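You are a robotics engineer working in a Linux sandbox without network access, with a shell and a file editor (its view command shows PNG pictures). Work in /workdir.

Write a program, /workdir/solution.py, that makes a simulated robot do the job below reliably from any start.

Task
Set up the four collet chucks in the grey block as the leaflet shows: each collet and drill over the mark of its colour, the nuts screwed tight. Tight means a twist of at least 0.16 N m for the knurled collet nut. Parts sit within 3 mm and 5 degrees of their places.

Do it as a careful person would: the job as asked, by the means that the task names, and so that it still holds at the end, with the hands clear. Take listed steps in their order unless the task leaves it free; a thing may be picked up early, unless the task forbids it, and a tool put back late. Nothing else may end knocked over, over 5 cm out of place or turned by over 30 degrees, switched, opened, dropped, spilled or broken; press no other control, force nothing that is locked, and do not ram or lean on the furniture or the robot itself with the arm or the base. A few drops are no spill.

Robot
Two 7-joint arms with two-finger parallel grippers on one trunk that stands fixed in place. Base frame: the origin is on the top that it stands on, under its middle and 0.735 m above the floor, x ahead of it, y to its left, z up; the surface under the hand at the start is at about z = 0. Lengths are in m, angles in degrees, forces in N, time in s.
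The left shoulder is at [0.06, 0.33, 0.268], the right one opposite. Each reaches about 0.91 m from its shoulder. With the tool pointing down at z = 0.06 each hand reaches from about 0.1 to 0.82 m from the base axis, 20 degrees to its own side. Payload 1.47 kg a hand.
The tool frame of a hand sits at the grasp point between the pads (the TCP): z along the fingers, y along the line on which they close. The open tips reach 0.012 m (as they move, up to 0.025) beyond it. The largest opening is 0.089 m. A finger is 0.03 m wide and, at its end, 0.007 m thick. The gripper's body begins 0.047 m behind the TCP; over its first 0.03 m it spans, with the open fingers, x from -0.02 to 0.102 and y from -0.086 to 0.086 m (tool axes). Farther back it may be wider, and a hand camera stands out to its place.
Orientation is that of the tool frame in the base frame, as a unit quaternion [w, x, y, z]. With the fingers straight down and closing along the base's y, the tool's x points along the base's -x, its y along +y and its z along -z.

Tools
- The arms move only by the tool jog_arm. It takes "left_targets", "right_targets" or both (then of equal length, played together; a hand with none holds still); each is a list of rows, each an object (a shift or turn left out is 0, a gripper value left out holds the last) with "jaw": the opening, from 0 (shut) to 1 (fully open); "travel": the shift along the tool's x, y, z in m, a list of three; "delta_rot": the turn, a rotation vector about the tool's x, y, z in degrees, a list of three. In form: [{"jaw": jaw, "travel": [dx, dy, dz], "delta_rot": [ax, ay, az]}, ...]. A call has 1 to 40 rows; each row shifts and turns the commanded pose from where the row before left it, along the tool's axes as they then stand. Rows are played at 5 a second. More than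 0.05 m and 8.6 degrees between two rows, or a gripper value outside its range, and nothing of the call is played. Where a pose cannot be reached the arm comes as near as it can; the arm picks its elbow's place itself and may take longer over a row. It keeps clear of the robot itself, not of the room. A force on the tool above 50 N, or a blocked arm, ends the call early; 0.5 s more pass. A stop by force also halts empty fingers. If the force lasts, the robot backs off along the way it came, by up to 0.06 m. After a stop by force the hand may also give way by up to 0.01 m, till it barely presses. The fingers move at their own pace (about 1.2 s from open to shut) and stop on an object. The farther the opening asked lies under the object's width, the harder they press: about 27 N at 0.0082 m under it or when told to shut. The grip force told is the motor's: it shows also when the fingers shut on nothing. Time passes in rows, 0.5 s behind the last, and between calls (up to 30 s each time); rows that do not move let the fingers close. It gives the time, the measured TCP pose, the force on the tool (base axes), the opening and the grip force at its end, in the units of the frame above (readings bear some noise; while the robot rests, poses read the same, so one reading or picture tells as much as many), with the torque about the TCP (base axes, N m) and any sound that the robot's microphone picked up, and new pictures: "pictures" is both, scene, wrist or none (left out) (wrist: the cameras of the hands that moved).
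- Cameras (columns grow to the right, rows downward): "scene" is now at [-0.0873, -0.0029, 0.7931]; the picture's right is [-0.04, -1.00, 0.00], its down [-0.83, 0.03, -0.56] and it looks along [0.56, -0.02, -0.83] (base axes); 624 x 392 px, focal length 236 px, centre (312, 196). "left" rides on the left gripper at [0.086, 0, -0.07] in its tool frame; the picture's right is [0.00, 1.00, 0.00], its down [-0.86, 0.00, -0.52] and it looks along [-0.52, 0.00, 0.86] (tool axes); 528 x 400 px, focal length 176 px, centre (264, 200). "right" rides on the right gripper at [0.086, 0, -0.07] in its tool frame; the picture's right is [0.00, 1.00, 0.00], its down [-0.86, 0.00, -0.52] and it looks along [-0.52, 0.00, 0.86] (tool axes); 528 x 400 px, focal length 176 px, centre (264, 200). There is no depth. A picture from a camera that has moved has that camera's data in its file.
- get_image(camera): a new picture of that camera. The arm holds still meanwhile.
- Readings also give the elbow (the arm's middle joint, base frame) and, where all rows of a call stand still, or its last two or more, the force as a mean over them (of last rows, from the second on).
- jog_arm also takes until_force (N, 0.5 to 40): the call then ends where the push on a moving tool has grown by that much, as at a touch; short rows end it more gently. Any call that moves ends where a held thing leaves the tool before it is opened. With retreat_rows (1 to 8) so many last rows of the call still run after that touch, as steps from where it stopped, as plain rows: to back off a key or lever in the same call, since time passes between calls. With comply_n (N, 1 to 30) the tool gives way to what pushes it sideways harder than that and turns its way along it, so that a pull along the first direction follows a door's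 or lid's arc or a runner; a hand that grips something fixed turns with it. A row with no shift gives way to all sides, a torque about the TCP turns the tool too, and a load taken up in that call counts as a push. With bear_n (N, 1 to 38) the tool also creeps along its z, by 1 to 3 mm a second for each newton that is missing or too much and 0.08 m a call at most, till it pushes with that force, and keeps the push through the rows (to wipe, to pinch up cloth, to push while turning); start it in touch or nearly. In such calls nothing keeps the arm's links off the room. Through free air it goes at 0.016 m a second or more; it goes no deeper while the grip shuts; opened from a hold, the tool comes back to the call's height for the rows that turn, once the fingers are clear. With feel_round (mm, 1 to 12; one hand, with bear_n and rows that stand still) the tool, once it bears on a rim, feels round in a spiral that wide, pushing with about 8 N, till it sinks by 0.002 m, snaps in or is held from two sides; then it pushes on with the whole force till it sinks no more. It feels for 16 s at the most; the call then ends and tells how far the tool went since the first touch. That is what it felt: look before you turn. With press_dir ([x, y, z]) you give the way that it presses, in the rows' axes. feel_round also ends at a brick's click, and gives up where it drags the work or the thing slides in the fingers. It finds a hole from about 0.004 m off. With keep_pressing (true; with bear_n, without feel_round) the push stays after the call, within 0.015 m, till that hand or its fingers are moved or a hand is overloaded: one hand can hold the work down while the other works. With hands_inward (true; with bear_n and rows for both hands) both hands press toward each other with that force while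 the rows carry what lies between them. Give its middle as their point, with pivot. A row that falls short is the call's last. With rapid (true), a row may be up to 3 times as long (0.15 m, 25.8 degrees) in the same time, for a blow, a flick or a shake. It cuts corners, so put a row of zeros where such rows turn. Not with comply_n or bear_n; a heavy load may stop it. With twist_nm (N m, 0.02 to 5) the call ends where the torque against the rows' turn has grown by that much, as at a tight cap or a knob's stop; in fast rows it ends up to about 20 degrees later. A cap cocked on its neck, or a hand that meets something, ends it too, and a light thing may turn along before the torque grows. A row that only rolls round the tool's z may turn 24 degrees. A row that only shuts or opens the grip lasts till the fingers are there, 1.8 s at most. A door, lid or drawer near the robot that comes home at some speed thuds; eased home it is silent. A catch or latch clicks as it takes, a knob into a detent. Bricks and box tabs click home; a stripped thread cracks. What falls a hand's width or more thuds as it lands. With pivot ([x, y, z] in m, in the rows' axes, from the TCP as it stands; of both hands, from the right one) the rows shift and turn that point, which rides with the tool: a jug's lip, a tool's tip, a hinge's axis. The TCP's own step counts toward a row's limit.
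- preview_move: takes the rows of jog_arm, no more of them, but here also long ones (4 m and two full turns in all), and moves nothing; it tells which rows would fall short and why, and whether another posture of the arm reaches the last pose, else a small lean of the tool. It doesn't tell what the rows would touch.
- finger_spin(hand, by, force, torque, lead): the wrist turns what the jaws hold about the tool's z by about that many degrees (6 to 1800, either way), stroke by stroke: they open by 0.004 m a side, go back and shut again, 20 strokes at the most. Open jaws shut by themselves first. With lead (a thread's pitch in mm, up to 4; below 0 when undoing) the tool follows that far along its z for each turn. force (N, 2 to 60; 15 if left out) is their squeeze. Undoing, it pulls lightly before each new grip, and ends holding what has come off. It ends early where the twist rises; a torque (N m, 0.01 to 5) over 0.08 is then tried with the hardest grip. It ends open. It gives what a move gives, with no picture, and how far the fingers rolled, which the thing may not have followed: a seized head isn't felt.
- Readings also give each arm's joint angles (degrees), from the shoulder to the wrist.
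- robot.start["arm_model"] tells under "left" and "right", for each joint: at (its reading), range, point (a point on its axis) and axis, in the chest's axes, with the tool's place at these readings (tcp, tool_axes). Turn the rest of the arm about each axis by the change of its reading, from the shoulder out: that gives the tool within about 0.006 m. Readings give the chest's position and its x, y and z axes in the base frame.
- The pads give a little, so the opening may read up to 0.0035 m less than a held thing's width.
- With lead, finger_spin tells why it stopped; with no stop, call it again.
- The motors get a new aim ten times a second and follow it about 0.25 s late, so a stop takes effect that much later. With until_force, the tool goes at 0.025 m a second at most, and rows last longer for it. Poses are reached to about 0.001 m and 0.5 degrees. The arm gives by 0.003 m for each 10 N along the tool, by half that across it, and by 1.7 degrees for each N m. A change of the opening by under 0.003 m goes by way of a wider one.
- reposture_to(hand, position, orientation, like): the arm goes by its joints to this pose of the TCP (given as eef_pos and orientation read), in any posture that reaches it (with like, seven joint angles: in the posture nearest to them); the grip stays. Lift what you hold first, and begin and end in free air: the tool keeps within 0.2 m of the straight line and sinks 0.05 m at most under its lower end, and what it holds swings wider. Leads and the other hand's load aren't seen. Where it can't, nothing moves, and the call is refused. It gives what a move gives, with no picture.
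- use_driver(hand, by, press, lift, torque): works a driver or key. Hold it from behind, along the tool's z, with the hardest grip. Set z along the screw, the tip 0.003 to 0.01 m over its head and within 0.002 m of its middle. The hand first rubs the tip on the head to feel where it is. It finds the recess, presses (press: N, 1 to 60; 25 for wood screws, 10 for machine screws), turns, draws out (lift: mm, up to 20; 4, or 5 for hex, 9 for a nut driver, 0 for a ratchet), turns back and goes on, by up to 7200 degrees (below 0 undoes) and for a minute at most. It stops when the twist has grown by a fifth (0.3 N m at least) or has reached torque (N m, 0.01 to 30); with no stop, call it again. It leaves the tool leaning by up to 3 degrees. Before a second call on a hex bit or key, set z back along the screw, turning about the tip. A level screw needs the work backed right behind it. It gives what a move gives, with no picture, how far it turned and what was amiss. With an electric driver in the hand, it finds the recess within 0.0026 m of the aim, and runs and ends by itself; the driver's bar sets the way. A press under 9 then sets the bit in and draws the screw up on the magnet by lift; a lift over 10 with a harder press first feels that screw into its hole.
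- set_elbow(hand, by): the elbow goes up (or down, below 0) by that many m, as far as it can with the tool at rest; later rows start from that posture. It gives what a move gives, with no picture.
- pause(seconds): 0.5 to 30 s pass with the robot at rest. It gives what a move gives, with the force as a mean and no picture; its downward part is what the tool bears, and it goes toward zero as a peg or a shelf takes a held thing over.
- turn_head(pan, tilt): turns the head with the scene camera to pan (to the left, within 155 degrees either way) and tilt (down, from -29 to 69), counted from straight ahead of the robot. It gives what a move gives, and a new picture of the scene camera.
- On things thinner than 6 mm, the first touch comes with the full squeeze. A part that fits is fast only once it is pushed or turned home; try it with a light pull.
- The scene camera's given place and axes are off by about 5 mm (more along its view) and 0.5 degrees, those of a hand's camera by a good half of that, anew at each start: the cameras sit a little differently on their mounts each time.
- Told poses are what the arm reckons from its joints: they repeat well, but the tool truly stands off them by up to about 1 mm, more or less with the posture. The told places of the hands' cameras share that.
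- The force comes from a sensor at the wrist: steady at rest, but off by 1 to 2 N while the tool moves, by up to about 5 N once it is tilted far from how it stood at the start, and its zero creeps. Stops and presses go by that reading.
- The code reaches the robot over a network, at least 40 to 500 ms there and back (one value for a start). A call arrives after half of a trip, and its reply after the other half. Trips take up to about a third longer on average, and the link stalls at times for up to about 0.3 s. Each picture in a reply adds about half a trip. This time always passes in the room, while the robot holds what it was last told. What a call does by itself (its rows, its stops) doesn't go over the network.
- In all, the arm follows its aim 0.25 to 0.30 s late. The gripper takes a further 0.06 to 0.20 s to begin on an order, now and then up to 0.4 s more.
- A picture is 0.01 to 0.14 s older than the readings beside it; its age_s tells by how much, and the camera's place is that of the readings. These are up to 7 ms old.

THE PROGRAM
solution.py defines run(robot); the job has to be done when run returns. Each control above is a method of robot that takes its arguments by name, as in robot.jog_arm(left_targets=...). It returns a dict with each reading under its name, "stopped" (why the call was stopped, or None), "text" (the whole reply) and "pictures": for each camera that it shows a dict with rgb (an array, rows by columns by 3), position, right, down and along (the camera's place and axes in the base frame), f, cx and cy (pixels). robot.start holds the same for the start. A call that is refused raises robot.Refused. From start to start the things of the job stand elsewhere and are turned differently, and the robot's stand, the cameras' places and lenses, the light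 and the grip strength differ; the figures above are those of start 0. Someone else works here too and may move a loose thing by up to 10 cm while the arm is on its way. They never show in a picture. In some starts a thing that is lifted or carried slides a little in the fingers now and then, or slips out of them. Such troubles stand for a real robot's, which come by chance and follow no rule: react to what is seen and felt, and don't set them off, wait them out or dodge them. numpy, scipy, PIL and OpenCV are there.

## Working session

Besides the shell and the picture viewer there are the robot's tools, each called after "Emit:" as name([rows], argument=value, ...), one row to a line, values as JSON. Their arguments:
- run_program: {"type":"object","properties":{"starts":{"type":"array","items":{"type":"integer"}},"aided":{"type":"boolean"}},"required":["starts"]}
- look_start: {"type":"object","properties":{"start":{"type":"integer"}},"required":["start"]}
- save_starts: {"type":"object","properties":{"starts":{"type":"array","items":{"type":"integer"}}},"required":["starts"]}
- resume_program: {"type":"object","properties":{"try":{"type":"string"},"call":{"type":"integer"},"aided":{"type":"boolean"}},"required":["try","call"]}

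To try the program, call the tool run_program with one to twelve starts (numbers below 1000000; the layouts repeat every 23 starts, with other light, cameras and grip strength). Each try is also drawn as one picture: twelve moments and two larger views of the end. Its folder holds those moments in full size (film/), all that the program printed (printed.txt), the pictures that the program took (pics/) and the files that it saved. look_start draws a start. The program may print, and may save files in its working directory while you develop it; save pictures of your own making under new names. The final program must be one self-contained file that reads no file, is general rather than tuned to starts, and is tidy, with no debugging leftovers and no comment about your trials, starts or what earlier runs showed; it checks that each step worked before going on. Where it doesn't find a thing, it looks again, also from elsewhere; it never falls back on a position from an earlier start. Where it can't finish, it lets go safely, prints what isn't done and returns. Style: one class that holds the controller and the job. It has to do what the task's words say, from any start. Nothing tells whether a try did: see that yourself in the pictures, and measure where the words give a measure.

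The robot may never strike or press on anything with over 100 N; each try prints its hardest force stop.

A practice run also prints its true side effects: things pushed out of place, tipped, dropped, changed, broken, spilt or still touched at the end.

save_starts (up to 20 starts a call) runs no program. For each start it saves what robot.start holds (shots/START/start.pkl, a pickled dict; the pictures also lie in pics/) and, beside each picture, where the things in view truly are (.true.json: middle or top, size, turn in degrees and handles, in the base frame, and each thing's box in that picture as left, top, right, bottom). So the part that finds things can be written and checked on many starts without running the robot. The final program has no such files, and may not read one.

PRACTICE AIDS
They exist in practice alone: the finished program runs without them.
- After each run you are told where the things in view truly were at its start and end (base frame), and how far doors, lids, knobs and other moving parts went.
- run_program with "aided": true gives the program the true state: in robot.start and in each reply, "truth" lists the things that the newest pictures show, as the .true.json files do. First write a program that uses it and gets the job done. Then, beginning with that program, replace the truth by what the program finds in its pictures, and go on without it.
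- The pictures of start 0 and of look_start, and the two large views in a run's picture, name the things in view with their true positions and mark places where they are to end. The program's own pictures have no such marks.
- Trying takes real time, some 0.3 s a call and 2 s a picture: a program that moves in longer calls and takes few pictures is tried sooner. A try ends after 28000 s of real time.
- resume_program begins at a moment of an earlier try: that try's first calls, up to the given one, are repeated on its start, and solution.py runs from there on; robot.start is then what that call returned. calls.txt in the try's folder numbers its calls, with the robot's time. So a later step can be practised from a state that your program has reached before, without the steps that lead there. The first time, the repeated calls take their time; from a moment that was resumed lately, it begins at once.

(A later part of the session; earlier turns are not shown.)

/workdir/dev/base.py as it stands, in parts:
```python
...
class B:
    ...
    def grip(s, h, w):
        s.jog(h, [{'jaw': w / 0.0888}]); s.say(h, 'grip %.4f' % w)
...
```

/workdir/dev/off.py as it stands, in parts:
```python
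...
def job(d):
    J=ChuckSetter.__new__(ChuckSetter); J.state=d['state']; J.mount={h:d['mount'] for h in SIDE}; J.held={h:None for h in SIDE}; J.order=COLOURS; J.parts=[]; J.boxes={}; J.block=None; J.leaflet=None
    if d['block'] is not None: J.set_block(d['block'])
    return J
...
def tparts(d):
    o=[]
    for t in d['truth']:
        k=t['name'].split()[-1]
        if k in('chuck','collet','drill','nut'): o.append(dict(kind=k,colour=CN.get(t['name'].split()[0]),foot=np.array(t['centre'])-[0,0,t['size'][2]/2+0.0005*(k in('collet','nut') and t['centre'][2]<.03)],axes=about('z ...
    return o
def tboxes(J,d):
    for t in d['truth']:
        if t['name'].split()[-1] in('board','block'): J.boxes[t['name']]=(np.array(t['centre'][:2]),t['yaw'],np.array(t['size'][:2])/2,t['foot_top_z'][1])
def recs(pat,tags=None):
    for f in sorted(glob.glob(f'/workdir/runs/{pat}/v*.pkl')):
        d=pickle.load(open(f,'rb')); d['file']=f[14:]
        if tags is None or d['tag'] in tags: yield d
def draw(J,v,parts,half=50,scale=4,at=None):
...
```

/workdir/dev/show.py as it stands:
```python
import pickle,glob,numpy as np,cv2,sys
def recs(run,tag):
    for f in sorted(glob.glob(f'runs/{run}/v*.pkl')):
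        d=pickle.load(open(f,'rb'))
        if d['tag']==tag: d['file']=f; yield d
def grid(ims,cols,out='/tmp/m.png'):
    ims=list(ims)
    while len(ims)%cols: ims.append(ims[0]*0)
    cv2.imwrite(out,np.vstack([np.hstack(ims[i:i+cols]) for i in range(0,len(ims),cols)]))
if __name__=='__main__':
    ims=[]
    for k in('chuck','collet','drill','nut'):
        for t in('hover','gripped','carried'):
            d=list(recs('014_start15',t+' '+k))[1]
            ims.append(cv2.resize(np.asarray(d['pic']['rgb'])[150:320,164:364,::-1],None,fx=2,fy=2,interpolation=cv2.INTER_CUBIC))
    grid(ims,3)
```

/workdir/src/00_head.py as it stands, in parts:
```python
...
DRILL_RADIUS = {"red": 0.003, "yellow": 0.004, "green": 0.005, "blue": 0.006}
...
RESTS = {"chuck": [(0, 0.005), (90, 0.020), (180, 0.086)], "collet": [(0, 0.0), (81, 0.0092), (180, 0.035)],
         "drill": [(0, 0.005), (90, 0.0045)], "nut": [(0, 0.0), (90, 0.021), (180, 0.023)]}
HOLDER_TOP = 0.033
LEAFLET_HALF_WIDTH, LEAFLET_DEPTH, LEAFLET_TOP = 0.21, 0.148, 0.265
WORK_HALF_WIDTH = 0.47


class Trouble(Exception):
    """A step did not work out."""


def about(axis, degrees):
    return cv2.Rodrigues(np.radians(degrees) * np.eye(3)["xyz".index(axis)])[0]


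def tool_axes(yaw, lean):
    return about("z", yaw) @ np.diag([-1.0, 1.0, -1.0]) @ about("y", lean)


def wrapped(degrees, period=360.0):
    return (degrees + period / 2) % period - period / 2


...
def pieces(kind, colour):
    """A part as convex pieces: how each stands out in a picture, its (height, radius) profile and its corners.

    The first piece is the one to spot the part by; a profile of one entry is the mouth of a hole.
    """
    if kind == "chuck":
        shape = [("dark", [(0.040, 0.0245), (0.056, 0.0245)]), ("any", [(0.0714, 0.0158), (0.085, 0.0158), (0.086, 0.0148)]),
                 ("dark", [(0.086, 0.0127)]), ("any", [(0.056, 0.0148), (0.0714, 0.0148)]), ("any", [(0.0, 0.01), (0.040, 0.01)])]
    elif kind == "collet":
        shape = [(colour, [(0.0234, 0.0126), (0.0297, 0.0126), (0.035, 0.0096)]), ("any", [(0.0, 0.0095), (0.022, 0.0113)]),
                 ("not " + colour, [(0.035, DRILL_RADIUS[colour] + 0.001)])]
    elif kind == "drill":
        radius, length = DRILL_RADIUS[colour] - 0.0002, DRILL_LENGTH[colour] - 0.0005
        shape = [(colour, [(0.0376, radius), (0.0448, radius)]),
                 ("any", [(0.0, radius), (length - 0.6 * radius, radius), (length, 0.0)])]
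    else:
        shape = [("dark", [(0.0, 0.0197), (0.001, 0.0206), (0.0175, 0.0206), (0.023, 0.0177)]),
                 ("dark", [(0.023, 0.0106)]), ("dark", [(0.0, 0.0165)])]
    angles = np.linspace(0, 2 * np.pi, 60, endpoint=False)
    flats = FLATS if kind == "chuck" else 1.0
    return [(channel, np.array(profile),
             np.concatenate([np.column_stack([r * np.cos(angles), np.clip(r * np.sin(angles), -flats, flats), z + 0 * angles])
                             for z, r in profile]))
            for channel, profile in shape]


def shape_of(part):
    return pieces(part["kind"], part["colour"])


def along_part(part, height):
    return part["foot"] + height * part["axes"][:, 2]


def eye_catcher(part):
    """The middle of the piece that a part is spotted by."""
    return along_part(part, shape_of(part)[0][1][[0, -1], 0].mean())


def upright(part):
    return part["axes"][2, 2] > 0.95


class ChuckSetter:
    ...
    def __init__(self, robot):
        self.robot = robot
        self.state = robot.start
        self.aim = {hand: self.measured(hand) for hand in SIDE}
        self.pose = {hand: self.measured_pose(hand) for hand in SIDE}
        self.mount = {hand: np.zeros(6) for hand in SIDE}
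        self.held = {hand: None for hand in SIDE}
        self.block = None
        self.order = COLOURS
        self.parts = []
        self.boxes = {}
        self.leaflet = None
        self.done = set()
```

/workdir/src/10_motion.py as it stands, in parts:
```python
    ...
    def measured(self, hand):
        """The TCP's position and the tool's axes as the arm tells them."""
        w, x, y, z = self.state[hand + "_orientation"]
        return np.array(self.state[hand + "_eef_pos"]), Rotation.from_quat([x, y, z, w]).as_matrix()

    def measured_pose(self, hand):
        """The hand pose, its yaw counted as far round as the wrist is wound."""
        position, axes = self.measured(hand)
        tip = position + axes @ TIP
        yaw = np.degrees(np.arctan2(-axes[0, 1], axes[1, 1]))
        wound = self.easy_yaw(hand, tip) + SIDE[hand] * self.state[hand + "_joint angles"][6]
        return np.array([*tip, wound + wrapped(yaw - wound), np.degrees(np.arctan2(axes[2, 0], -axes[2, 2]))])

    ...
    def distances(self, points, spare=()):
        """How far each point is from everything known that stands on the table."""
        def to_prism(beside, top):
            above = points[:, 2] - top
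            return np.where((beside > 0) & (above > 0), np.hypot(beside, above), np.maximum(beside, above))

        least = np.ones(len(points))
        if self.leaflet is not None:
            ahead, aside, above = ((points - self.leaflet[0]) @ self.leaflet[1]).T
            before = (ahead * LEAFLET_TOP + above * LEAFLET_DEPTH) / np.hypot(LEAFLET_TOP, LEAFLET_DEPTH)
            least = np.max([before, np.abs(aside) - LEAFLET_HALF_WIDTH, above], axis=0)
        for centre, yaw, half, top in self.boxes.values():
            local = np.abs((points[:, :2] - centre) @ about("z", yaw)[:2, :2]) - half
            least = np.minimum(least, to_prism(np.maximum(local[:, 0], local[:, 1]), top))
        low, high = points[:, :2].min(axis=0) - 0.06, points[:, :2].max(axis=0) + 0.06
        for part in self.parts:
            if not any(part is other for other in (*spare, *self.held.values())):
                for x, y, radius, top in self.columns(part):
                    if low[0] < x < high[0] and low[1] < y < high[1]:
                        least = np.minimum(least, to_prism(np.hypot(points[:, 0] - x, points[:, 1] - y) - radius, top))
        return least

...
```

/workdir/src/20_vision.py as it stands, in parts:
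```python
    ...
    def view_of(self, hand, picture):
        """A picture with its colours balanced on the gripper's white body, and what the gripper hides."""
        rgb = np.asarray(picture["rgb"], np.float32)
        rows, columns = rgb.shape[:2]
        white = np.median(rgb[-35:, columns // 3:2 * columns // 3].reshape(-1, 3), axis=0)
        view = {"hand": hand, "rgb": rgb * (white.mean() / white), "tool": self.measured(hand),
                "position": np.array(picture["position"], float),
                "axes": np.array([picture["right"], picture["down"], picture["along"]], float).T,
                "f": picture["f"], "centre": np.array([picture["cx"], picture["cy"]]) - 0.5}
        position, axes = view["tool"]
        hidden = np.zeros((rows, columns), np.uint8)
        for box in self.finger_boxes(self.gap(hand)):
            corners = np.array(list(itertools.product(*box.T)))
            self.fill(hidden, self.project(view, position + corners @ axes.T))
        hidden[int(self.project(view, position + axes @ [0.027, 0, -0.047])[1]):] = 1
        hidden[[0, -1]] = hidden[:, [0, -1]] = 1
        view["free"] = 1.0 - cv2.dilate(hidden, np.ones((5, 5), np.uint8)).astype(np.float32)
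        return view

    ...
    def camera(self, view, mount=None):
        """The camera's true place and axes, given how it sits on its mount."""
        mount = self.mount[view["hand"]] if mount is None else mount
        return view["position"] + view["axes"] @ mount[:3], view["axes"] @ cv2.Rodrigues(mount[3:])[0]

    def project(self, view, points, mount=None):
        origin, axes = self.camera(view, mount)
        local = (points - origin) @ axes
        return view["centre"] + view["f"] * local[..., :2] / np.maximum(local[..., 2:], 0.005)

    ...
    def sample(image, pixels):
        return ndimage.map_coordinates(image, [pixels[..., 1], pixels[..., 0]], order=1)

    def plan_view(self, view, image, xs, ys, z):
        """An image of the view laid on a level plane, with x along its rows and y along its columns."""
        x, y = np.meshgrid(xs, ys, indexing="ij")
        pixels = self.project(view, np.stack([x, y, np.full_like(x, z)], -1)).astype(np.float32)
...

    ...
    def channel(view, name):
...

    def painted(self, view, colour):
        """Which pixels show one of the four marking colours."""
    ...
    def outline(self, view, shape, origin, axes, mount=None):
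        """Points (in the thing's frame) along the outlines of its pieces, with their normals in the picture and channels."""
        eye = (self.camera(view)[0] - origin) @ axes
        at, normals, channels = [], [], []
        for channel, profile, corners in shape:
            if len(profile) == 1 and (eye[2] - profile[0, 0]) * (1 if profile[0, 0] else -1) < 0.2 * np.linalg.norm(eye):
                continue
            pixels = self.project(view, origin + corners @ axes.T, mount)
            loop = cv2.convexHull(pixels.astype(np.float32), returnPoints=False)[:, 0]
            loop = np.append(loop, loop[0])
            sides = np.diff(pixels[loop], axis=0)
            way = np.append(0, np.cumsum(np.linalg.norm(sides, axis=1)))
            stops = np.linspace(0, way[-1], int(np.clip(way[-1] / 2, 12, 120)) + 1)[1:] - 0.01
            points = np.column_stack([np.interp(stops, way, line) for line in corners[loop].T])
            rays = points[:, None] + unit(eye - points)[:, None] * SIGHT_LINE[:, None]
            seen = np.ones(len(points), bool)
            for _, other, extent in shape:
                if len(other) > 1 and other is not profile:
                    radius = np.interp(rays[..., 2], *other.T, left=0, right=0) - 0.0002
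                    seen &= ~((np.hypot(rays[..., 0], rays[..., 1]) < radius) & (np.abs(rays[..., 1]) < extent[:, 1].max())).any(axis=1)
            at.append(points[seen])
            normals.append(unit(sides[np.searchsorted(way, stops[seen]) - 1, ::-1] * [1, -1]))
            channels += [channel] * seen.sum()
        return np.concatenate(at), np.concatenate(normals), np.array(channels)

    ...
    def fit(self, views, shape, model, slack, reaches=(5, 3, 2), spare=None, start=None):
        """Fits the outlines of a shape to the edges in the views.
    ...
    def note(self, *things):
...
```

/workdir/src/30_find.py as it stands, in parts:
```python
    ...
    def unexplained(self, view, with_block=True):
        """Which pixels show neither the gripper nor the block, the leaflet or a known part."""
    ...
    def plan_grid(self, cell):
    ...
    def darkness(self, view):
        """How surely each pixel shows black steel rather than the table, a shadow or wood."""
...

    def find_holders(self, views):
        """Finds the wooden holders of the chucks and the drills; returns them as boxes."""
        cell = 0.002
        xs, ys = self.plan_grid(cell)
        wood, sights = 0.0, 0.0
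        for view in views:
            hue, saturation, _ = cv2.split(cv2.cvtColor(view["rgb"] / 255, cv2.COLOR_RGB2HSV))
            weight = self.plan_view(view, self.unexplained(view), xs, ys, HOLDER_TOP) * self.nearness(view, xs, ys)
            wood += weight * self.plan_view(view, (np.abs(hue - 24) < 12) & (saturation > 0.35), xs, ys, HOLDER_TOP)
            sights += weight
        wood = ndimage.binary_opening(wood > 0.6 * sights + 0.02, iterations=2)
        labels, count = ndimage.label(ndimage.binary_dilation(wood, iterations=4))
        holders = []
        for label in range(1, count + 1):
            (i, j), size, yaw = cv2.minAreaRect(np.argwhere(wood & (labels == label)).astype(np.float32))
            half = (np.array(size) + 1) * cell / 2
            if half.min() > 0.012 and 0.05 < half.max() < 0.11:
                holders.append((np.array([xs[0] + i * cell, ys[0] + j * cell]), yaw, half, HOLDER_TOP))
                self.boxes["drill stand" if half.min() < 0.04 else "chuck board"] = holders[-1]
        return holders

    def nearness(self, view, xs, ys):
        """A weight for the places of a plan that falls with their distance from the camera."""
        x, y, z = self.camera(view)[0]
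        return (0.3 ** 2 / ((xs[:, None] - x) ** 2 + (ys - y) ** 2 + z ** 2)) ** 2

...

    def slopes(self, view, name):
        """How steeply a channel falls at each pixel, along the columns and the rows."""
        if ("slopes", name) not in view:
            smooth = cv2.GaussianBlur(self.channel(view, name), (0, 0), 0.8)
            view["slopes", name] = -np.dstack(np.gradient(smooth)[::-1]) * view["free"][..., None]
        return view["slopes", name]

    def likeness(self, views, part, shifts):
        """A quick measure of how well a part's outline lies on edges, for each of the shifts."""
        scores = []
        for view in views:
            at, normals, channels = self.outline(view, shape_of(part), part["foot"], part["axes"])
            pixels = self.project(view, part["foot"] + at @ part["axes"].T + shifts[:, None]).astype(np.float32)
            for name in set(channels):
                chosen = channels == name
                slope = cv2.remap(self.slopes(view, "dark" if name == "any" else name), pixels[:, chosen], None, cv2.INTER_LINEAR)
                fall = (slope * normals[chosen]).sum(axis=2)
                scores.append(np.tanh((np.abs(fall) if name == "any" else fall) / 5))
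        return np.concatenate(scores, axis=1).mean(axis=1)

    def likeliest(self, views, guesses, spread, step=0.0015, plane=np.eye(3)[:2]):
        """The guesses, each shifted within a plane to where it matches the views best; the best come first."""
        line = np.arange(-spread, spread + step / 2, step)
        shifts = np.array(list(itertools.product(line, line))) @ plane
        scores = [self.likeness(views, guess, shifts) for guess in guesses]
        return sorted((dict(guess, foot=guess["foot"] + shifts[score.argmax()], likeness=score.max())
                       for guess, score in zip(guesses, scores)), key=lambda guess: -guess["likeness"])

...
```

```bash
cd /workdir; cp -r src src_v2; python3 - <<'E'
s=open('src/00_head.py').read()
s=s.replace('''HOLDER_TOP = 0.033
''','''HOLDER_TOP = 0.033
HOLDER_MARGIN = {"chuck": 0.032, "drill": 0.026}
''')
s=s.replace('''WORK_HALF_WIDTH = 0.47
''','''WORK_HALF_WIDTH = 0.47

# How the parts are taken: the opening to come with, the hand's leans, and how far from the foot
# the fingertips go on a standing part and on a lying one.
OPENING = {"chuck": 0.050, "collet": 0.042, "drill": 0.024, "nut": 0.058}
LEANS = {"chuck": (0,), "collet": (0, -15), "drill": (0, -15, -30), "nut": (-27,)}
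GRIP_HEIGHT = {"chuck": (0.060, 0.069), "collet": (0.018, 0.0195), "drill": (0.055, 0.044), "nut": (0.0095, 0.004)}

# How the parts are set in, in the leaflet's order: the push, and the height of the foot
# on the rim, deep enough to let go, and in its seat.
KINDS = ("chuck", "collet", "drill", "nut")
PUSH = {"chuck": 10, "collet": 5, "drill": 5, "nut": 6}
RIM = {"chuck": 0.044, "collet": 0.092, "drill": 0.1055, "nut": 0.1055}
DEEP = {"chuck": 0.008, "collet": 0.085, "drill": 0.080, "nut": 0.0888}
SEAT = {"chuck": 0.006, "collet": 0.0702, "drill": 0.070, "nut": 0.0865}
TIGHT_SEAT, TIGHT_TWIST = 0.082, 0.30
''')
s=s.replace('''def along_part(part, height):''','''def new_part(kind, colour, foot, axes):
    return {"kind": kind, "colour": colour if kind in ("collet", "drill") else None, "foot": np.asarray(foot, float),
            "axes": axes, "identity": object(), "station": None, "failures": 0}


def width_of(part):
    return {"chuck": 0.031, "collet": 0.0255, "nut": 0.0414}.get(part["kind"]) or 2 * DRILL_RADIUS[part["colour"]]


def corners_of(part):
    return part["foot"] + np.concatenate([corners[::5] for _, _, corners in shape_of(part)]) @ part["axes"].T


def turned(part, rotation, pivot):
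    return dict(part, foot=pivot + rotation @ (part["foot"] - pivot), axes=rotation @ part["axes"])


def heading_of(vector):
    return np.degrees(np.arctan2(vector[1], vector[0]))


def along_part(part, height):''')
s=s.replace("        self.done = set()\n","        self.tight = set()\n")
open('src/00_head.py','w').write(s)

s=open('src/10_motion.py').read()
s=s.replace('''        for part in self.parts:
            if not any(part is other for other in (*spare, *self.held.values())):
''','''        spared = [part["identity"] for part in (*spare, *self.held.values()) if part]
        for part in self.parts:
            if part["identity"] not in spared:
''')
open('src/10_motion.py','w').write(s)

s=open('src/30_find.py').read()
a=s.index('    def find_holders'); b=s.index('    def nearness')
s=s[:a]+s[b:]
a=s.index('    def nearness'); b=s.index('    def slopes')
s=s[:a]+'''    def nearness(self, view, x, y):
        """How well a view shows a place on the table: near 1 from straight above, less from afar and aslant."""
        eye = self.camera(view)[0]
        return (0.27 ** 2 * eye[2]) ** 2 / ((x - eye[0]) ** 2 + (y - eye[1]) ** 2 + eye[2] ** 2) ** 3

    def showing(self, views, point):
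        """The three views that show a point best."""
        rated = [(self.nearness(view, *point[:2]) * self.sample(view["free"], self.project(view, point[None]))[0], view)
                 for view in views]
        return [view for rating, view in sorted(rated, key=lambda pair: -pair[0])[:3] if rating > 0.08]

    def blobs(self, views, maps, z, radius, most):
        """The places on a level at which the views' maps agree on a blob of a radius."""
        cell = 0.0015
        xs, ys = self.plan_grid(cell)
        weights = [self.plan_view(view, free, xs, ys, z) * self.nearness(view, xs[:, None], ys)
                   for view, (_, free) in zip(views, maps)]
        total = sum(weight * self.plan_view(view, image, xs, ys, z) for weight, view, (image, _) in zip(weights, views, maps))
        plan = (total / (sum(weights) + 0.1)).astype(np.float32)
        sigma = 0.6 * radius / cell
        response = cv2.GaussianBlur(plan, (0, 0), sigma) - cv2.GaussianBlur(plan, (0, 0), 2.2 * sigma)
        peaks = np.argwhere((response == ndimage.maximum_filter(response, int(2 * radius / cell) + 1)) & (response > 0.05))
        return [np.array([xs[i], ys[j], z]) for i, j in sorted(peaks, key=lambda peak: -response[tuple(peak)])[:most]]

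'''+s[b:]
a=s.index('    def likeliest')
s=s[:a]+'''    def likeliest(self, views, guesses, shifts):
        """The guesses, each shifted to where it matches the views best; the best come first."""
        scores = [self.likeness(views, guess, shifts) for guess in guesses]
        return sorted((dict(guess, foot=guess["foot"] + shifts[score.argmax()], likeness=score.max())
                       for guess, score in zip(guesses, scores)), key=lambda guess: -guess["likeness"])

    @staticmethod
    def level_shifts(spread):
        line = np.arange(-spread, spread + 0.0001, 0.0015)
        return np.array(list(itertools.product(line, line, [0.0])))

    def refine(self, views, part, aside=0.01, up=0.0002, lean=0.1):
        """A resting part fitted to the views, with the share and number of its outline's points that were found."""
        def model(values):
            moved = turned(part, cv2.Rodrigues(np.radians(values[3:6]))[0], eye_catcher(part))
            return moved["foot"] + values[:3], moved["axes"] @ about("z", values[6]), None

        lying = abs(part["axes"][2, 2]) < 0.95
        slack = [aside, aside, up, lean, lean, 20 if lying else 0.01, 10 if part["kind"] == "chuck" else 0.01]
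        values, share, count = self.fit(views, shape_of(part), model, slack, (3, 2), spare=[part])
        foot, axes, _ = model(values)
        return dict(part, foot=foot, axes=axes, share=share, count=count)

    @staticmethod
    def convincing(part):
        return part["share"] > 0.45 and part["count"] > 35

    def spot(self, views, kind, colour, wanted, rests, base=0.0):
        """Searches the views for parts that are not known yet, resting at the height base; the surest come first."""
        name, profile, _ = pieces(kind, colour)[0]
        maps = [(self.darkness(view) if name == "dark" else self.painted(view, name), self.unexplained(view, base < 0.04))
                for view in views]
        middle, found = profile[[0, -1], 0].mean(), []
        for tilt, height in rests:
            level = base + height + middle * np.cos(np.radians(tilt))
            headings = range(0, 360, 5 if kind == "drill" else 12) if tilt % 180 else range(0, 180, 15 if kind == "chuck" else 180)
            slack = {"up": 0.005, "lean": 10} if base else {"up": 0.001, "lean": 1} if tilt % 180 else {}
            for centre in self.blobs(views, maps, level, max(profile[:, 1].max(), 0.004), wanted + 3):
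                seeing = self.showing(views, centre)
                if len(seeing) > 1:
                    guesses = [new_part(kind, colour, centre - middle * axes[:, 2], axes)
                               for axes in (about("z", heading) @ about("x", tilt) for heading in headings)]
                    guesses = self.likeliest(seeing, guesses, self.level_shifts(0.015 if name == "dark" else 0.0045))
                    found += [self.refine(seeing, guess, **slack) for guess in guesses[:2]]
        parts = []
        for part in sorted(found, key=lambda part: -part["share"]):
            if all(np.linalg.norm(eye_catcher(part) - eye_catcher(other)) > 0.03 for other in parts):
                parts.append(part)
        self.note("spot", kind, colour, [(round(p["share"], 2), p["count"], round(float(p["likeness"]), 2)) for p in parts])
        return [part for part in parts if self.convincing(part)][:wanted]

    def sight(self, views, part):
        """Measures a resting part anew; returns whether it still is about where it was."""
        slack = {} if upright(part) else {"up": 0.001, "lean": 1}
        found = self.refine(views, self.likeliest(views, [part], self.level_shifts(0.0075))[0], **slack)
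        self.note("sight", part, found)
        if self.convincing(found):
            part.update(found)
        return self.convincing(found)

    def sight_held(self, hand, view):
        """Measures how a held part has slid, tilted or spun between the fingers."""
        part, tool = self.carried(hand), view["tool"][1]
        axis = part["axes"][:, 2]
        pivot = along_part(part, (self.measured_pose(hand)[:3] - part["foot"]) @ axis + 0.01)

        def model(values):
            slide, tilt, spin, across, aside = values
            moved = turned(part, cv2.Rodrigues(np.radians(tilt) * tool[:, 1])[0], pivot)
            shift = slide * axis + across * np.cross(tool[:, 1], axis) + aside * tool[:, 1]
            return moved["foot"] + shift, moved["axes"] @ about("z", spin), None

        slides, tilts = np.arange(-0.024, 0.0061, 0.001), np.arange(-24, 25, 3.0)
        scores = np.array([self.likeness([view], dict(part, **dict(zip(("foot", "axes"), model([0, tilt, 0, 0, 0])))), np.outer(slides, axis))
                           for tilt in tilts])
        i, j = np.unravel_index(scores.argmax(), scores.shape)
        spin = 3 if part["kind"] == "chuck" else 0.01
        steady = self.fit([view], shape_of(part), model, [0.0001, 0.1, spin, 0.0001, 0.0003], (2, 2), spare=[part])
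        slipped = self.fit([view], shape_of(part), model, [0.01, 6, spin, 0.0002, 0.0003], (3, 2), spare=[part],
                           start=[slides[j], tilts[i], 0, 0, 0])
        return steady, slipped
'''
open('src/30_find.py','w').write(s)
E
sed -i "s/tilt=t\['tilt'\],centre/identity=object(),tilt=t['tilt'],centre/" dev/off.py
cat > /tmp/c.py <<'E'
exec(open('/workdir/dev/off.py').read())
for run in sys.argv[1:]:
  D=list(recs(run)); cur=None
  for d in D:
    tag=d['tag'].split()
    if len(tag)<2 or tag[0] not in('hover','around','gripped','carried'): continue
    k=tag[1]; J=job(d); v=view(J,d); h=d['hand']; tip=J.measured_pose(h)[:3]; R=J.measured(h)[1]
    P=tparts(d); c=[p for p in P if p['kind']==k]
    if not c: continue
    q=min(c,key=lambda p:np.linalg.norm((p['foot']-tip)[:2])); J.parts=P; tboxes(J,d)
    yw=lambda p: round(wrapped(heading_of(p['axes'][:,0])-q['yaw'],180),1) if k=='chuck' else ''
    if tag[0] in('hover','around'):
        p=dict(q); p['foot']=p['foot']+[0.002,-0.002,0]; p['foot'][2]=RESTS[k][0][1]; p['axes']=p['axes']@about('z',3); J.note=lambda a,b,f:p.update(f); J.sight([v],p); cur=p
        print(('\n%s %s '%(d['file'][4:-4],k[:3]) if tag[0]=='hover' else ''),((p['foot']-q['foot'])[:2]*1000).round(1),yw(p),'%.2f %d'%(p['share'],p['count']),end=' |')
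    elif tag[0]=='gripped':
        f=R.T@(cur['foot']-tip); f[1]=0; grip=(f,R.T@cur['axes'])
    if tag[0] in('gripped','carried'):
        p=dict(q,foot=tip+R@grip[0],axes=R@grip[1]); J.carried=lambda h:p
        a,b=J.sight_held(h,v)
        print(' %.2f/%.2f'%(a[1],b[1]),(b[0]*[1000,1,1,1000,1000])[:2].round(1),yw(dict(axes=p['axes']@about('z',a[0][2]))),end=' |')
E
python3 /tmp/c.py 012_start0 014_start7 014_start15
```

```text
start0/v016 chu  [0. 0.] -0.0 0.87 179 | [-0.1 -0. ] -0.2 0.76 201 | 0.83/0.83 [-0. -0.] -0.3 | 0.83/0.83 [-0.3  0.2] -0.2 |
start0/v021 chu  [-0.2  0.5] -0.6 0.78 160 | [-0.1  0.7] -0.6 0.76 198 | 0.79/0.79 [-0.  -0.1] -0.5 | 0.79/0.88 [-0.6  0.6] -0.6 |
start0/v026 chu  [ 0.1 -0.4] -1.9 0.81 161 | [-0.2 -0.2] -4.7 0.76 203 | 0.78/0.75 [-0. -0.] -4.6 | 0.78/0.80 [-0.8  0.3] -3.8 |
start0/v031 chu  [ 0.5 -0.4] -1.4 0.75 153 | [ 0.8 -0.4] -3.4 0.71 185 | 0.68/0.68 [-0.4  0.4] -3.2 | 0.86/0.85 [-0.  0.] -1.1 |
start0/v036 col  [-0.6  0.2]  0.93 74 | [-0.3 -0.1]  0.96 94 | 0.96/0.95 [-0.  0.]  | 0.81/0.81 [0. 0.]  |
start0/v041 col  [-0.3 -0.1]  0.94 78 | [-0.1 -0.1]  0.93 95 | 0.91/0.84 [-0. -0.]  | 0.86/0.85 [0. 0.]  |
start0/v046 col  [-0.2  0.4]  0.91 78 | [-0.1  0.2]  0.90 94 | 0.96/0.96 [-0.  0.]  | 0.80/0.79 [0. 0.]  |
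start0/v051 col  [-0.7  0.4]  0.98 87 | [-0.7  0.4]  0.93 102 | 0.95/0.95 [-0.  0.]  | 0.48/0.78 [-1.1  0.6]  |
start0/v056 dri  [1.2 0.2]  0.53 27 | [0.7 0.1]  0.74 71 | 0.44/0.47 [-23.8   0.6]  | 0.82/0.86 [-9.9  1.3]  |
start0/v061 dri  [ 0.1 -0.4]  0.73 30 | [ 0.6 -0.7]  0.85 68 | 0.83/0.75 [ 0.  -1.2]  | 0.90/0.81 [-3.8  0.8]  |
start0/v066 dri  [-0.6  0.3]  0.62 30 | [-0.2  0.2]  0.74 70 | 0.80/0.50 [-27.6  -4.9]  | 0.98/0.70 [-25.1  -2.2]  |
start0/v071 dri  [ 0.6 -0.5]  0.72 39 | [ 0.  -0.2]  0.84 87 | 0.89/0.43 [-28.4  -5.9]  | 0.92/0.62 [-23.1  -2.1]  |
start0/v076 nut  [ 0.8 -0.5]  0.97 106 | [ 0.8 -0.5]  0.95 117 | 0.99/0.99 [-0.  0.]  | 1.00/0.97 [-0.  0.]  |
start0/v082 nut  [ 0.6 -0.1]  0.97 106 | [ 0.7 -0.3]  0.75 93 | 0.72/0.67 [-0.8  4.4]  | 0.44/0.92 [-0.8  0.5]  |
start0/v088 nut  [-0.6 -0.2]  0.76 84 | [-0.3  0. ]  0.74 92 | 0.71/0.70 [-0.2  1.6]  | 0.57/0.93 [-0.4  1.8]  |
start7/v016 chu  [0.1 1.5] 0.5 0.90 190 | [0.1 1.4] 0.8 0.82 226 | 0.86/0.79 [-0. -0.] 0.3 | 0.78/0.92 [-0.7 -0.1] -0.0 |
start7/v021 chu  [1.2 0.5] 1.3 0.87 183 | [1.2 0.8] 0.3 0.85 236 | 0.84/0.72 [-0. -0.] 0.2 | 0.89/0.90 [ 0. -0.] 0.6 |
start7/v026 chu  [1.6 0.2] 0.3 0.80 163 | [1.9 0. ] 0.0 0.79 219 | 0.80/0.53 [-0.  0.] -0.4 | 0.90/0.83 [0. 0.] 0.7 |
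start7/v031 chu  [1.3 0.8] -0.0 0.78 163 | [1.4 0.8] 0.2 0.75 204 | 0.73/0.69 [-0.2  0. ] 0.3 |
start7/v036 col  [0.3 0.5]  0.89 76 | [0.6 0.6]  0.89 93 | 0.90/0.72 [ 0. -0.]  | 0.79/0.77 [ 0. -0.]  |
start7/v041 col  [-0.3  0.5]  0.90 80 | [-0.1  0. ]  0.89 98 | 0.85/0.89 [-0.6  0.4]  | 0.43/0.67 [-1.1  0.5]  |
start7/v046 col  [1.  3.5]  0.16 16 |
start7/v047 col  [-0.5  0.3]  0.88 74 |
start7/v048 col  [-0.5  0.7]  0.80 73 | [-0.1  0.2]  0.91 103 | 0.85/0.83 [ 0. -0.]  | 0.63/0.63 [ 0. -0.]  |
start7/v053 dri  [ 0.5 -0. ]  0.67 39 | [0.4 0. ]  0.66 75 | 0.40/0.47 [ 0.7 -4.5]  | 0.90/0.81 [-22.9  -1.8]  |
start7/v058 dri  [3.3 3.2]  0.42 28 | [0.2 0.5]  0.59 77 | 0.43/0.56 [-15.2 -21.6]  | 0.94/0.64 [-21.3  -5.7]  |
start7/v063 dri  [-0.2  1.1]  0.66 49 | [-0.1  0.9]  0.65 68 | 0.55/0.48 [-18.9 -23.6]  | 0.91/0.59 [-28.4  -6.2]  |
start7/v068 nut  [0.9 1.9]  0.81 91 | [0.9 2.1]  0.54 67 | 0.67/0.64 [-0.6  5.7]  | 0.80/0.83 [-0.   1.4]  |
start7/v074 nut  [0.5 1.5]  0.70 81 | [1.  1.4]  0.71 93 | 0.76/0.59 [-0.6  4.5]  | 0.19/0.67 [0.3 6.2]  |
start7/v080 nut  [ 0.3 -0.3]  0.96 110 | [ 0.7 -0.3]  0.98 128 | 0.90/0.97 [0.4 0.3]  | 0.96/0.98 [0.1 0.5]  |
start15/v016 chu  [-1.  -0.6] 0.9 0.74 152 | [-0.9 -0.4] 0.0 0.78 208 | 0.79/0.75 [-0.2  0.1] 0.4 | 0.84/0.85 [0.1 0.1] -0.0 |
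start15/v021 chu  [-0.7  0.3] 0.7 0.90 188 | [-0.5  0.2] 0.0 0.83 224 | 0.89/0.87 [0. 0.] -0.0 | 0.94/0.93 [0.1 0.1] 0.6 |
start15/v026 chu  [-0.5  0.6] 0.2 0.88 182 | [-0.7  0.4] 0.5 0.84 228 | 0.88/0.85 [0.2 0.2] 0.6 | 0.82/0.93 [-0.8  0.3] 2.7 |
start15/v031 chu  [-0.9  0.3] 0.8 0.88 182 | [-0.9 -0.1] -0.0 0.82 222 | 0.83/0.80 [0.1 0.1] 0.3 | 0.94/0.92 [0.1 0.2] 0.5 |
start15/v036 col  [-0.3  0.4]  0.96 81 | [-0.3  0.6]  0.92 97 | 0.90/0.90 [0. 0.]  | 0.72/0.71 [ 0.1 -0.2]  |
start15/v041 col  [-0.8  0.3]  0.91 80 | [-0.9  0.5]  0.89 98 | 0.93/0.92 [-0.1  0.2]  | 0.16/0.81 [-3.4  0.5]  |
start15/v046 col  [-1.1  0.1]  0.97 88 | [-0.8  0. ]  0.86 98 | 0.82/0.81 [0. 0.]  | 0.80/0.88 [-0.4  0.1]  |
start15/v051 col  [-0.7  0.2]  0.93 88 | [-0.2  0. ]  0.92 109 | 0.95/0.91 [-0.  0.]  | 0.82/0.90 [-0.7  0.3]  |
start15/v056 dri  [-1.  -0.7]  0.69 36 | [-0.3  0.3]  0.61 63 | 0.30/0.36 [-16.1  16.8]  | 0.91/0.92 [-4.1  0.8]  |
start15/v061 dri  [-0.8 -0.2]  0.70 42 | [-0.2 -0. ]  0.59 70 | 0.46/0.50 [-4.5 -6.9]  | 0.93/0.83 [-24.8  -4.2]  |
start15/v066 dri  [-0.3  0.5]  0.55 37 | [-0.8  0.7]  0.60 81 | 0.42/0.47 [ -6.7 -10. ]  | 0.86/0.59 [-22.3  -2.6]  |
start15/v071 dri  [ 0.6 -0.7]  0.65 49 | [-0.4 -0. ]  0.68 93 | 0.52/0.37 [-21.  -22.9]  | 0.94/0.26 [-24.9 -16.5]  |
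start15/v076 nut  [-0.1  0.1]  0.84 96 | [-0.3 -0. ]  0.79 103 | 0.76/0.68 [-0.7  5.7]  | 0.95/0.95 [0. 0.]  |
start15/v082 nut  [-1.1  0. ]  0.92 104 | [-0.6  0.2]  0.98 123 | 0.98/0.97 [-0.   0.6]  | 0.99/1.00 [-0.  0.]  |
start15/v088 nut  [-0.8 -0.4]  0.95 107 | [-1.  -0.3]  0.95 121 | 0.97/0.97 [0.1 0.8]  | 0.96/0.98 [0.2 0.9]  |
start15/v094 nut  [-0.8  1. ]  0.96 107 | [-0.6  0.8]  0.91 115 | 0.88/0.90 [-0.3  0.3]  | 0.98/0.98 [-0.2  0.3]  |
```

```bash
cd /workdir; cat > /tmp/d.py <<'E'
exec(open('/workdir/dev/off.py').read())
ims=[]
for run in('012_start0','014_start15'):
  for d in recs(run,['carried drill']):
    J=job(d); v=view(J,d); h=d['hand']; tip=J.measured_pose(h)[:3]
    q=min([p for p in tparts(d) if p['kind']=='drill'],key=lambda p:np.linalg.norm((p['foot']-tip)[:2]))
    v['rgb'][...,2]+=(1-v['free'])*25
    ims.append(draw(J,v,[q],half=65,scale=3,at=along_part(q,0.06))[:,65:-65])
cv2.imwrite('/tmp/m.png',np.vstack([np.hstack(ims[:4]),np.hstack(ims[4:8])]))
E
python3 /tmp/d.py
```

```text
(no output)
```

View /tmp/m.png

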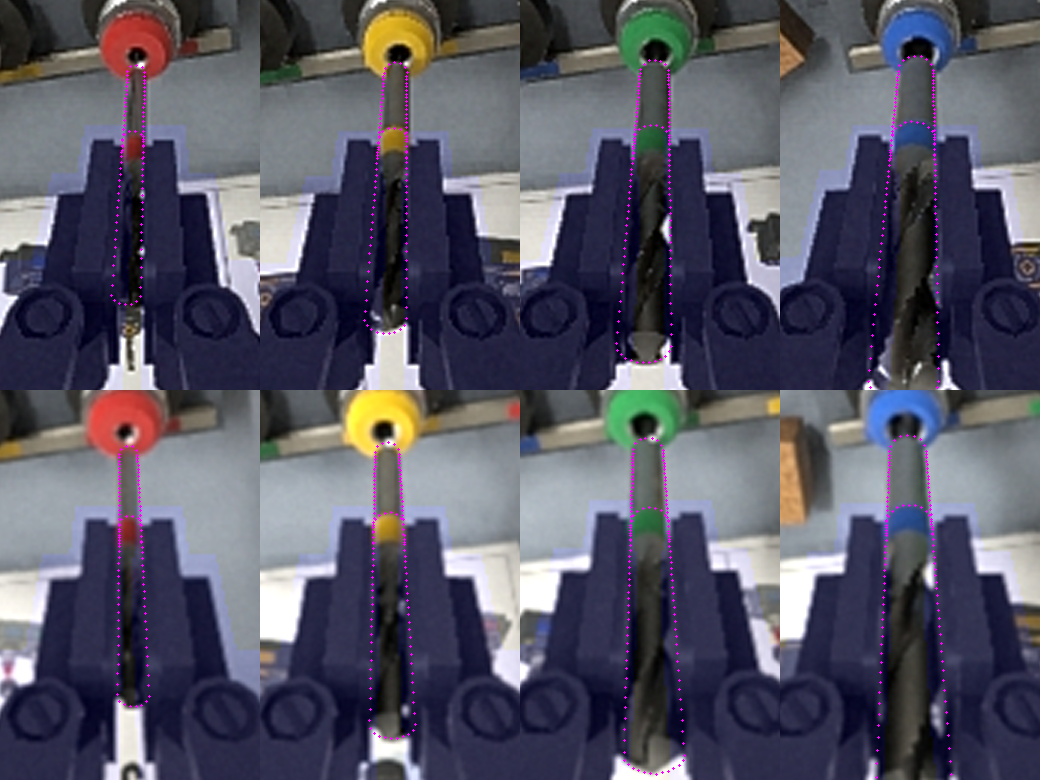

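```bash
cd /workdir; python3 - <<'E'
s=open('src/00_head.py').read()
s=s.replace('shape = [(colour, [(0.0376, radius)','shape = [("band of " + colour, [(0.0376, radius)')
open('src/00_head.py','w').write(s)
s=open('src/20_vision.py').read()
s=s.replace('''            loop = np.append(loop, loop[0])
''','''            if channel.startswith("band"):
                near = (round(heading_of(eye) / 6) + np.arange(-14, 15)) % 60
                loop = np.append(near[::-1], near + 60)
            loop = np.append(loop, loop[0])
''')
s=s.replace('''        hidden[int(self.project(view, position + axes @ [0.027, 0, -0.047])[1]):] = 1
        hidden[[0, -1]] = hidden[:, [0, -1]] = 1
        view["free"] = 1.0 - cv2.dilate(hidden, np.ones((5, 5), np.uint8)).astype(np.float32)
''','''        hidden = cv2.dilate(hidden, np.ones((5, 5), np.uint8))
        if self.held[hand] and self.held[hand]["kind"] == "drill":
            hidden[:] = 0
        hidden[int(self.project(view, position + axes @ [0.027, 0, -0.047])[1]) - 2:] = 1
        hidden[:3] = hidden[:, :3] = hidden[:, -3:] = 1
        view["free"] = 1.0 - hidden.astype(np.float32)
''')
open('src/20_vision.py','w').write(s)
s=open('src/30_find.py').read()
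s=s.replace("self.painted(view, name), self.unex","self.painted(view, colour), self.unex")
s=s.replace('''    def likeness(self, views, part, shifts):
        """A quick measure of how well a part's outline lies on edges, for each of the shifts."""
        scores = []
''','''    def likeness(self, views, part, shifts, ends_only=False):
        """A quick measure of how well a part's outline lies on edges, for each of the shifts."""
        scores = []
''')
s=s.replace('''            for name in set(channels):
                chosen = channels == name
                slope''','''            counted = np.abs(normals[:, 1]) >= 0.5 * ends_only
            for name in set(channels[counted]):
                chosen = counted & (channels == name)
                slope''')
s=s.replace("scores.append(np.tanh((np.abs(fall) if name == \"any\" else fall) / 5))","scores.append(np.tanh(np.abs(fall) / 5) / (1 + ends_only) if name == \"any\" else np.tanh(fall / 5))")
a=s.index("        def model(values):\n            slide")
s=s[:a]+'''        def moved(slide, tilt, spin=0.0, aside=0.0):
            tilted = turned(part, cv2.Rodrigues(np.radians(tilt) * tool[:, 1])[0], pivot)
            return dict(part, foot=tilted["foot"] + slide * axis + aside * tool[:, 1], axes=tilted["axes"] @ about("z", spin))

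        def model(values):
            return moved(*values)["foot"], moved(*values)["axes"], None

        slides, tilts = np.arange(-0.02, 0.0101, 0.0005), np.arange(-24, 25, 1.0)
        scores = np.array([self.likeness([view], moved(0, tilt), np.outer(slides, axis), True) for tilt in tilts])
        scores -= 0.1 * np.tanh(np.abs(tilts[:, None]) / 8) + 0.1 * np.tanh(np.abs(slides) / 0.01)
        i, j = np.unravel_index(scores.argmax(), scores.shape)
        start = np.array([slides[j], tilts[i], 0, 0])
        values, share, count = self.fit([view], shape_of(part), lambda values: model(start + values),
                                        [0.0003, 0.3, 3 if part["kind"] == "chuck" else 0.01, 0.0003], (2, 2), spare=[part])
        return start + values, share, scores.max()
'''
open('src/30_find.py','w').write(s)
E
cat > /tmp/c.py <<'E'
exec(open('/workdir/dev/off.py').read())
for run in sys.argv[2:]:
  D=list(recs(run)); cur=None
  for d in D:
    tag=d['tag'].split()
    if len(tag)<2 or tag[0] not in('hover','around','gripped','carried') or tag[1] not in sys.argv[1]: continue
    k=tag[1]; J=job(d); h=d['hand']; tip=J.measured_pose(h)[:3]; R=J.measured(h)[1]
    P=tparts(d); c=[p for p in P if p['kind']==k]
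    if not c: continue
    q=min(c,key=lambda p:np.linalg.norm((p['foot']-tip)[:2])); J.parts=P; tboxes(J,d)
    if tag[0]=='carried': J.held[h]=q
    v=view(J,d)
    if tag[0] in('hover','around'):
        p=dict(q); p['foot']=p['foot']+[0.002,-0.002,0]; p['foot'][2]=RESTS[k][0][1]; J.note=lambda a,b,f:p.update(f); J.sight([v],p); cur=p
        print(('\n%s %s '%(d['file'][4:-4],k[:3]) if tag[0]=='hover' else ''),((p['foot']-q['foot'])[:2]*1000).round(1),'%.2f %d'%(p['share'],p['count']),end=' |')
    elif tag[0]=='gripped':
        f=R.T@(cur['foot']-tip); f[1]=0; grip=(f,R.T@cur['axes'])
    if tag[0]=='carried':
        p0=dict(q,foot=tip+R@grip[0],axes=R@grip[1])
        for sl,ti in((0,0),(6,0),(0,5),(3,-10)):
            p=turned(dict(p0,foot=p0['foot']+[0,0,sl/1000]),cv2.Rodrigues(np.radians(ti)*R[:,1])[0],tip+[0,0,.01]); J.carried=lambda h:p
            a,s,sc=J.sight_held(h,v)
            print(' %.1f %.1f (%.2f %.2f)'%(a[0]*1000+sl,a[1]+ti,s,sc),end=' |')
E
python3 /tmp/c.py drill,nut 012_start0 014_start7 014_start15
```

```text
start0/v056 dri  [-1.6  1.1] 0.52 28 | [0.4 0.2] 0.64 63 | 3.5 0.0 (0.74 0.62) | 5.5 6.0 (0.74 0.63) | 5.4 5.0 (0.74 0.64) | 6.0 4.0 (0.77 0.57) |
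start0/v061 dri  [-0.2 -0.3] 0.67 30 | [ 0.6 -0.7] 0.77 66 | 0.5 -0.9 (0.65 0.62) | -0.1 -0.9 (0.70 0.60) | 3.5 4.0 (0.72 0.58) | -0.1 -1.0 (0.68 0.55) |
start0/v066 dri  [-0.7  0.3] 0.56 29 | [-0.3  0.2] 0.71 71 | 0.9 0.0 (0.70 0.62) | 6.0 12.0 (0.69 0.60) | 0.9 0.0 (0.70 0.56) | 7.5 11.0 (0.66 0.52) |
start0/v071 dri  [ 0.2 -0.6] 0.63 38 | [-0.  -0.1] 0.79 88 | 3.6 1.9 (0.67 0.64) | 3.9 1.1 (0.72 0.66) | 3.5 1.9 (0.72 0.63) | 4.0 1.0 (0.70 0.60) |
start0/v076 nut  [ 0.8 -0.5] 0.94 102 | [ 0.8 -0.5] 0.98 120 | -0.2 0.0 (0.99 0.95) | -0.3 0.0 (1.00 0.90) | -0.7 5.0 (0.63 0.94) | -0.5 -0.9 (0.99 0.84) |
start0/v082 nut  [ 0.6 -0.1] 0.95 104 | [ 0.7 -0.3] 0.75 93 | -1.0 1.9 (0.84 0.92) | -1.1 1.9 (0.84 0.86) | -0.9 5.0 (0.63 0.94) | -1.9 4.0 (0.67 0.82) |
start0/v088 nut  [-0.6 -0.2] 0.74 82 | [-0.3 -0. ] 0.71 89 | -0.5 0.3 (0.90 0.99) | -0.5 0.3 (0.90 0.93) | -0.2 4.9 (0.55 0.97) | -0.7 0.2 (0.93 0.87) |
start7/v053 dri  [0.4 0.1] 0.58 36 | [0.3 0.2] 0.60 71 | 1.0 -0.0 (0.70 0.59) | 1.9 0.0 (0.65 0.60) | 5.1 5.0 (0.68 0.62) | 1.9 -1.0 (0.66 0.54) |
start7/v058 dri  [-0.1  0.2] 0.54 38 | [0.1 0.3] 0.54 74 | 0.8 -2.0 (0.54 0.55) | 2.6 0.0 (0.59 0.52) | 0.8 -2.0 (0.55 0.51) | 3.0 0.9 (0.58 0.49) |
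start7/v063 dri  [-0.5  0.9] 0.68 54 | [-0.1  0.9] 0.62 70 | 0.3 -1.0 (0.62 0.61) | 0.3 -1.0 (0.63 0.55) | 0.3 -1.0 (0.62 0.56) | 0.4 -2.0 (0.55 0.54) |
start7/v068 nut  [0.9 1.9] 0.81 91 | [0.9 2. ] 0.56 69 | 0.1 0.1 (0.78 0.90) | 0.1 0.2 (0.78 0.86) | -0.1 2.9 (0.78 0.88) | 0.2 -0.8 (0.74 0.80) |
start7/v074 nut  [0.5 1.5] 0.72 83 | [1.  1.4] 0.72 94 | 0.2 5.1 (0.58 0.90) | -0.1 4.2 (0.69 0.85) | 0.1 5.1 (0.62 0.96) | -0.2 9.0 (0.64 0.83) |
start7/v080 nut  [ 0.3 -0.3] 0.95 109 | [ 0.7 -0.3] 0.98 127 | 0.1 0.1 (0.96 0.98) | 0.2 0.1 (0.97 0.92) | -0.1 4.9 (0.52 0.96) | 0.3 -3.8 (0.50 0.88) |
start15/v056 dri  [-1.2 -0.8] 0.68 38 | [-1.6 -0.9] 0.58 62 | -0.0 0.0 (0.70 0.63) | 6.0 15.0 (0.60 0.59) | 3.5 6.0 (0.67 0.61) | 6.5 13.0 (0.62 0.56) |
start15/v061 dri  [-1.2 -0.4] 0.63 40 | [-0.4 -0.1] 0.49 61 | 2.5 0.1 (0.65 0.69) | 3.0 0.1 (0.66 0.67) | 2.5 0.1 (0.65 0.64) | 3.0 1.0 (0.69 0.63) |
start15/v066 dri  [-0.5  0.4] 0.56 40 | [-1.   0.7] 0.59 84 | -0.6 0.0 (0.72 0.61) | -0.6 0.0 (0.72 0.56) | 3.5 5.0 (0.65 0.56) | 3.0 11.0 (0.49 0.54) |
start15/v071 dri  [ 0.4 -0.7] 0.54 44 | [-0.9 -0. ] 0.59 86 | -0.1 -0.9 (0.70 0.68) | -0.2 0.0 (0.75 0.65) | 0.2 -1.0 (0.70 0.62) | -0.7 -0.0 (0.68 0.59) |
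start15/v076 nut  [-0.1  0.2] 0.86 98 | [-0.3 -0. ] 0.78 102 | 0.1 0.2 (0.95 0.96) | 0.1 0.2 (0.95 0.91) | 0.3 4.9 (0.46 0.96) | -0.4 1.8 (0.96 0.85) |
start15/v082 nut  [-1.1  0. ] 0.91 103 | [-0.6  0.2] 0.98 124 | -0.0 0.2 (0.99 1.00) | -0.0 0.2 (0.99 0.93) | -0.0 4.9 (0.61 0.99) | -0.4 0.1 (0.99 0.88) |
start15/v088 nut  [-0.8 -0.4] 0.95 107 | [-0.9 -0.3] 0.95 121 | 0.1 0.2 (0.98 0.99) | 0.2 0.2 (0.97 0.94) | 0.4 5.9 (0.25 0.96) | 0.2 -3.9 (0.41 0.89) |
start15/v094 nut  [-0.8  1. ] 0.95 106 | [-0.6  0.8] 0.88 112 | -0.2 0.1 (0.97 1.00) | -0.2 0.1 (0.97 0.95) | -0.4 5.0 (0.56 0.96) | -0.6 -3.8 (0.43 0.90) |
```

```bash
cd /workdir; sed -i 's/loop = np.append(near\[::-1\], near + 60)/loop = np.append(near, near[::-1] + 60)/' src/20_vision.py; python3 /tmp/c.py drill 012_start0 | cut -c1-100;  sed -i 's/loop = np.append(near, near\[::-1\] + 60)/loop = np.append(near[::-1], near + 60)/' src/20_vision.py; sed -i 's/    v\[.rgb.\]\[...,2\].*//; s/half=65,scale=3,at=along_part(q,0.06))\[:,65:-65\]/half=25,scale=8,at=along_part(q,0.025))[:,70:-70]/' /tmp/d.py; python3 /tmp/d.py
```

```text
start0/v056 dri  [ 4.7 -1.5] 0.60 32 | [ 4.8 -1.6] 0.51 50 | 0.6 1.0 (0.56 0.38) | 3.0 4.0 (0.63 0.3
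start0/v061 dri  [ 3.7 -2. ] 0.62 28 | [ 8.3 -3.8] 0.60 51 | 3.6 -0.0 (0.54 0.39) | 4.9 0.9 (0.49 0.
start0/v066 dri  [2.4 0.1] 0.58 30 | [4.3 0.2] 0.56 55 | 1.1 3.9 (0.56 0.44) | 1.4 4.9 (0.59 0.40) |
start0/v071 dri  [-4.7 -0.6] 0.57 35 | [ 4.7 -0.3] 0.64 72 | -0.6 -0.1 (0.61 0.50) | 1.7 2.1 (0.59 0
```

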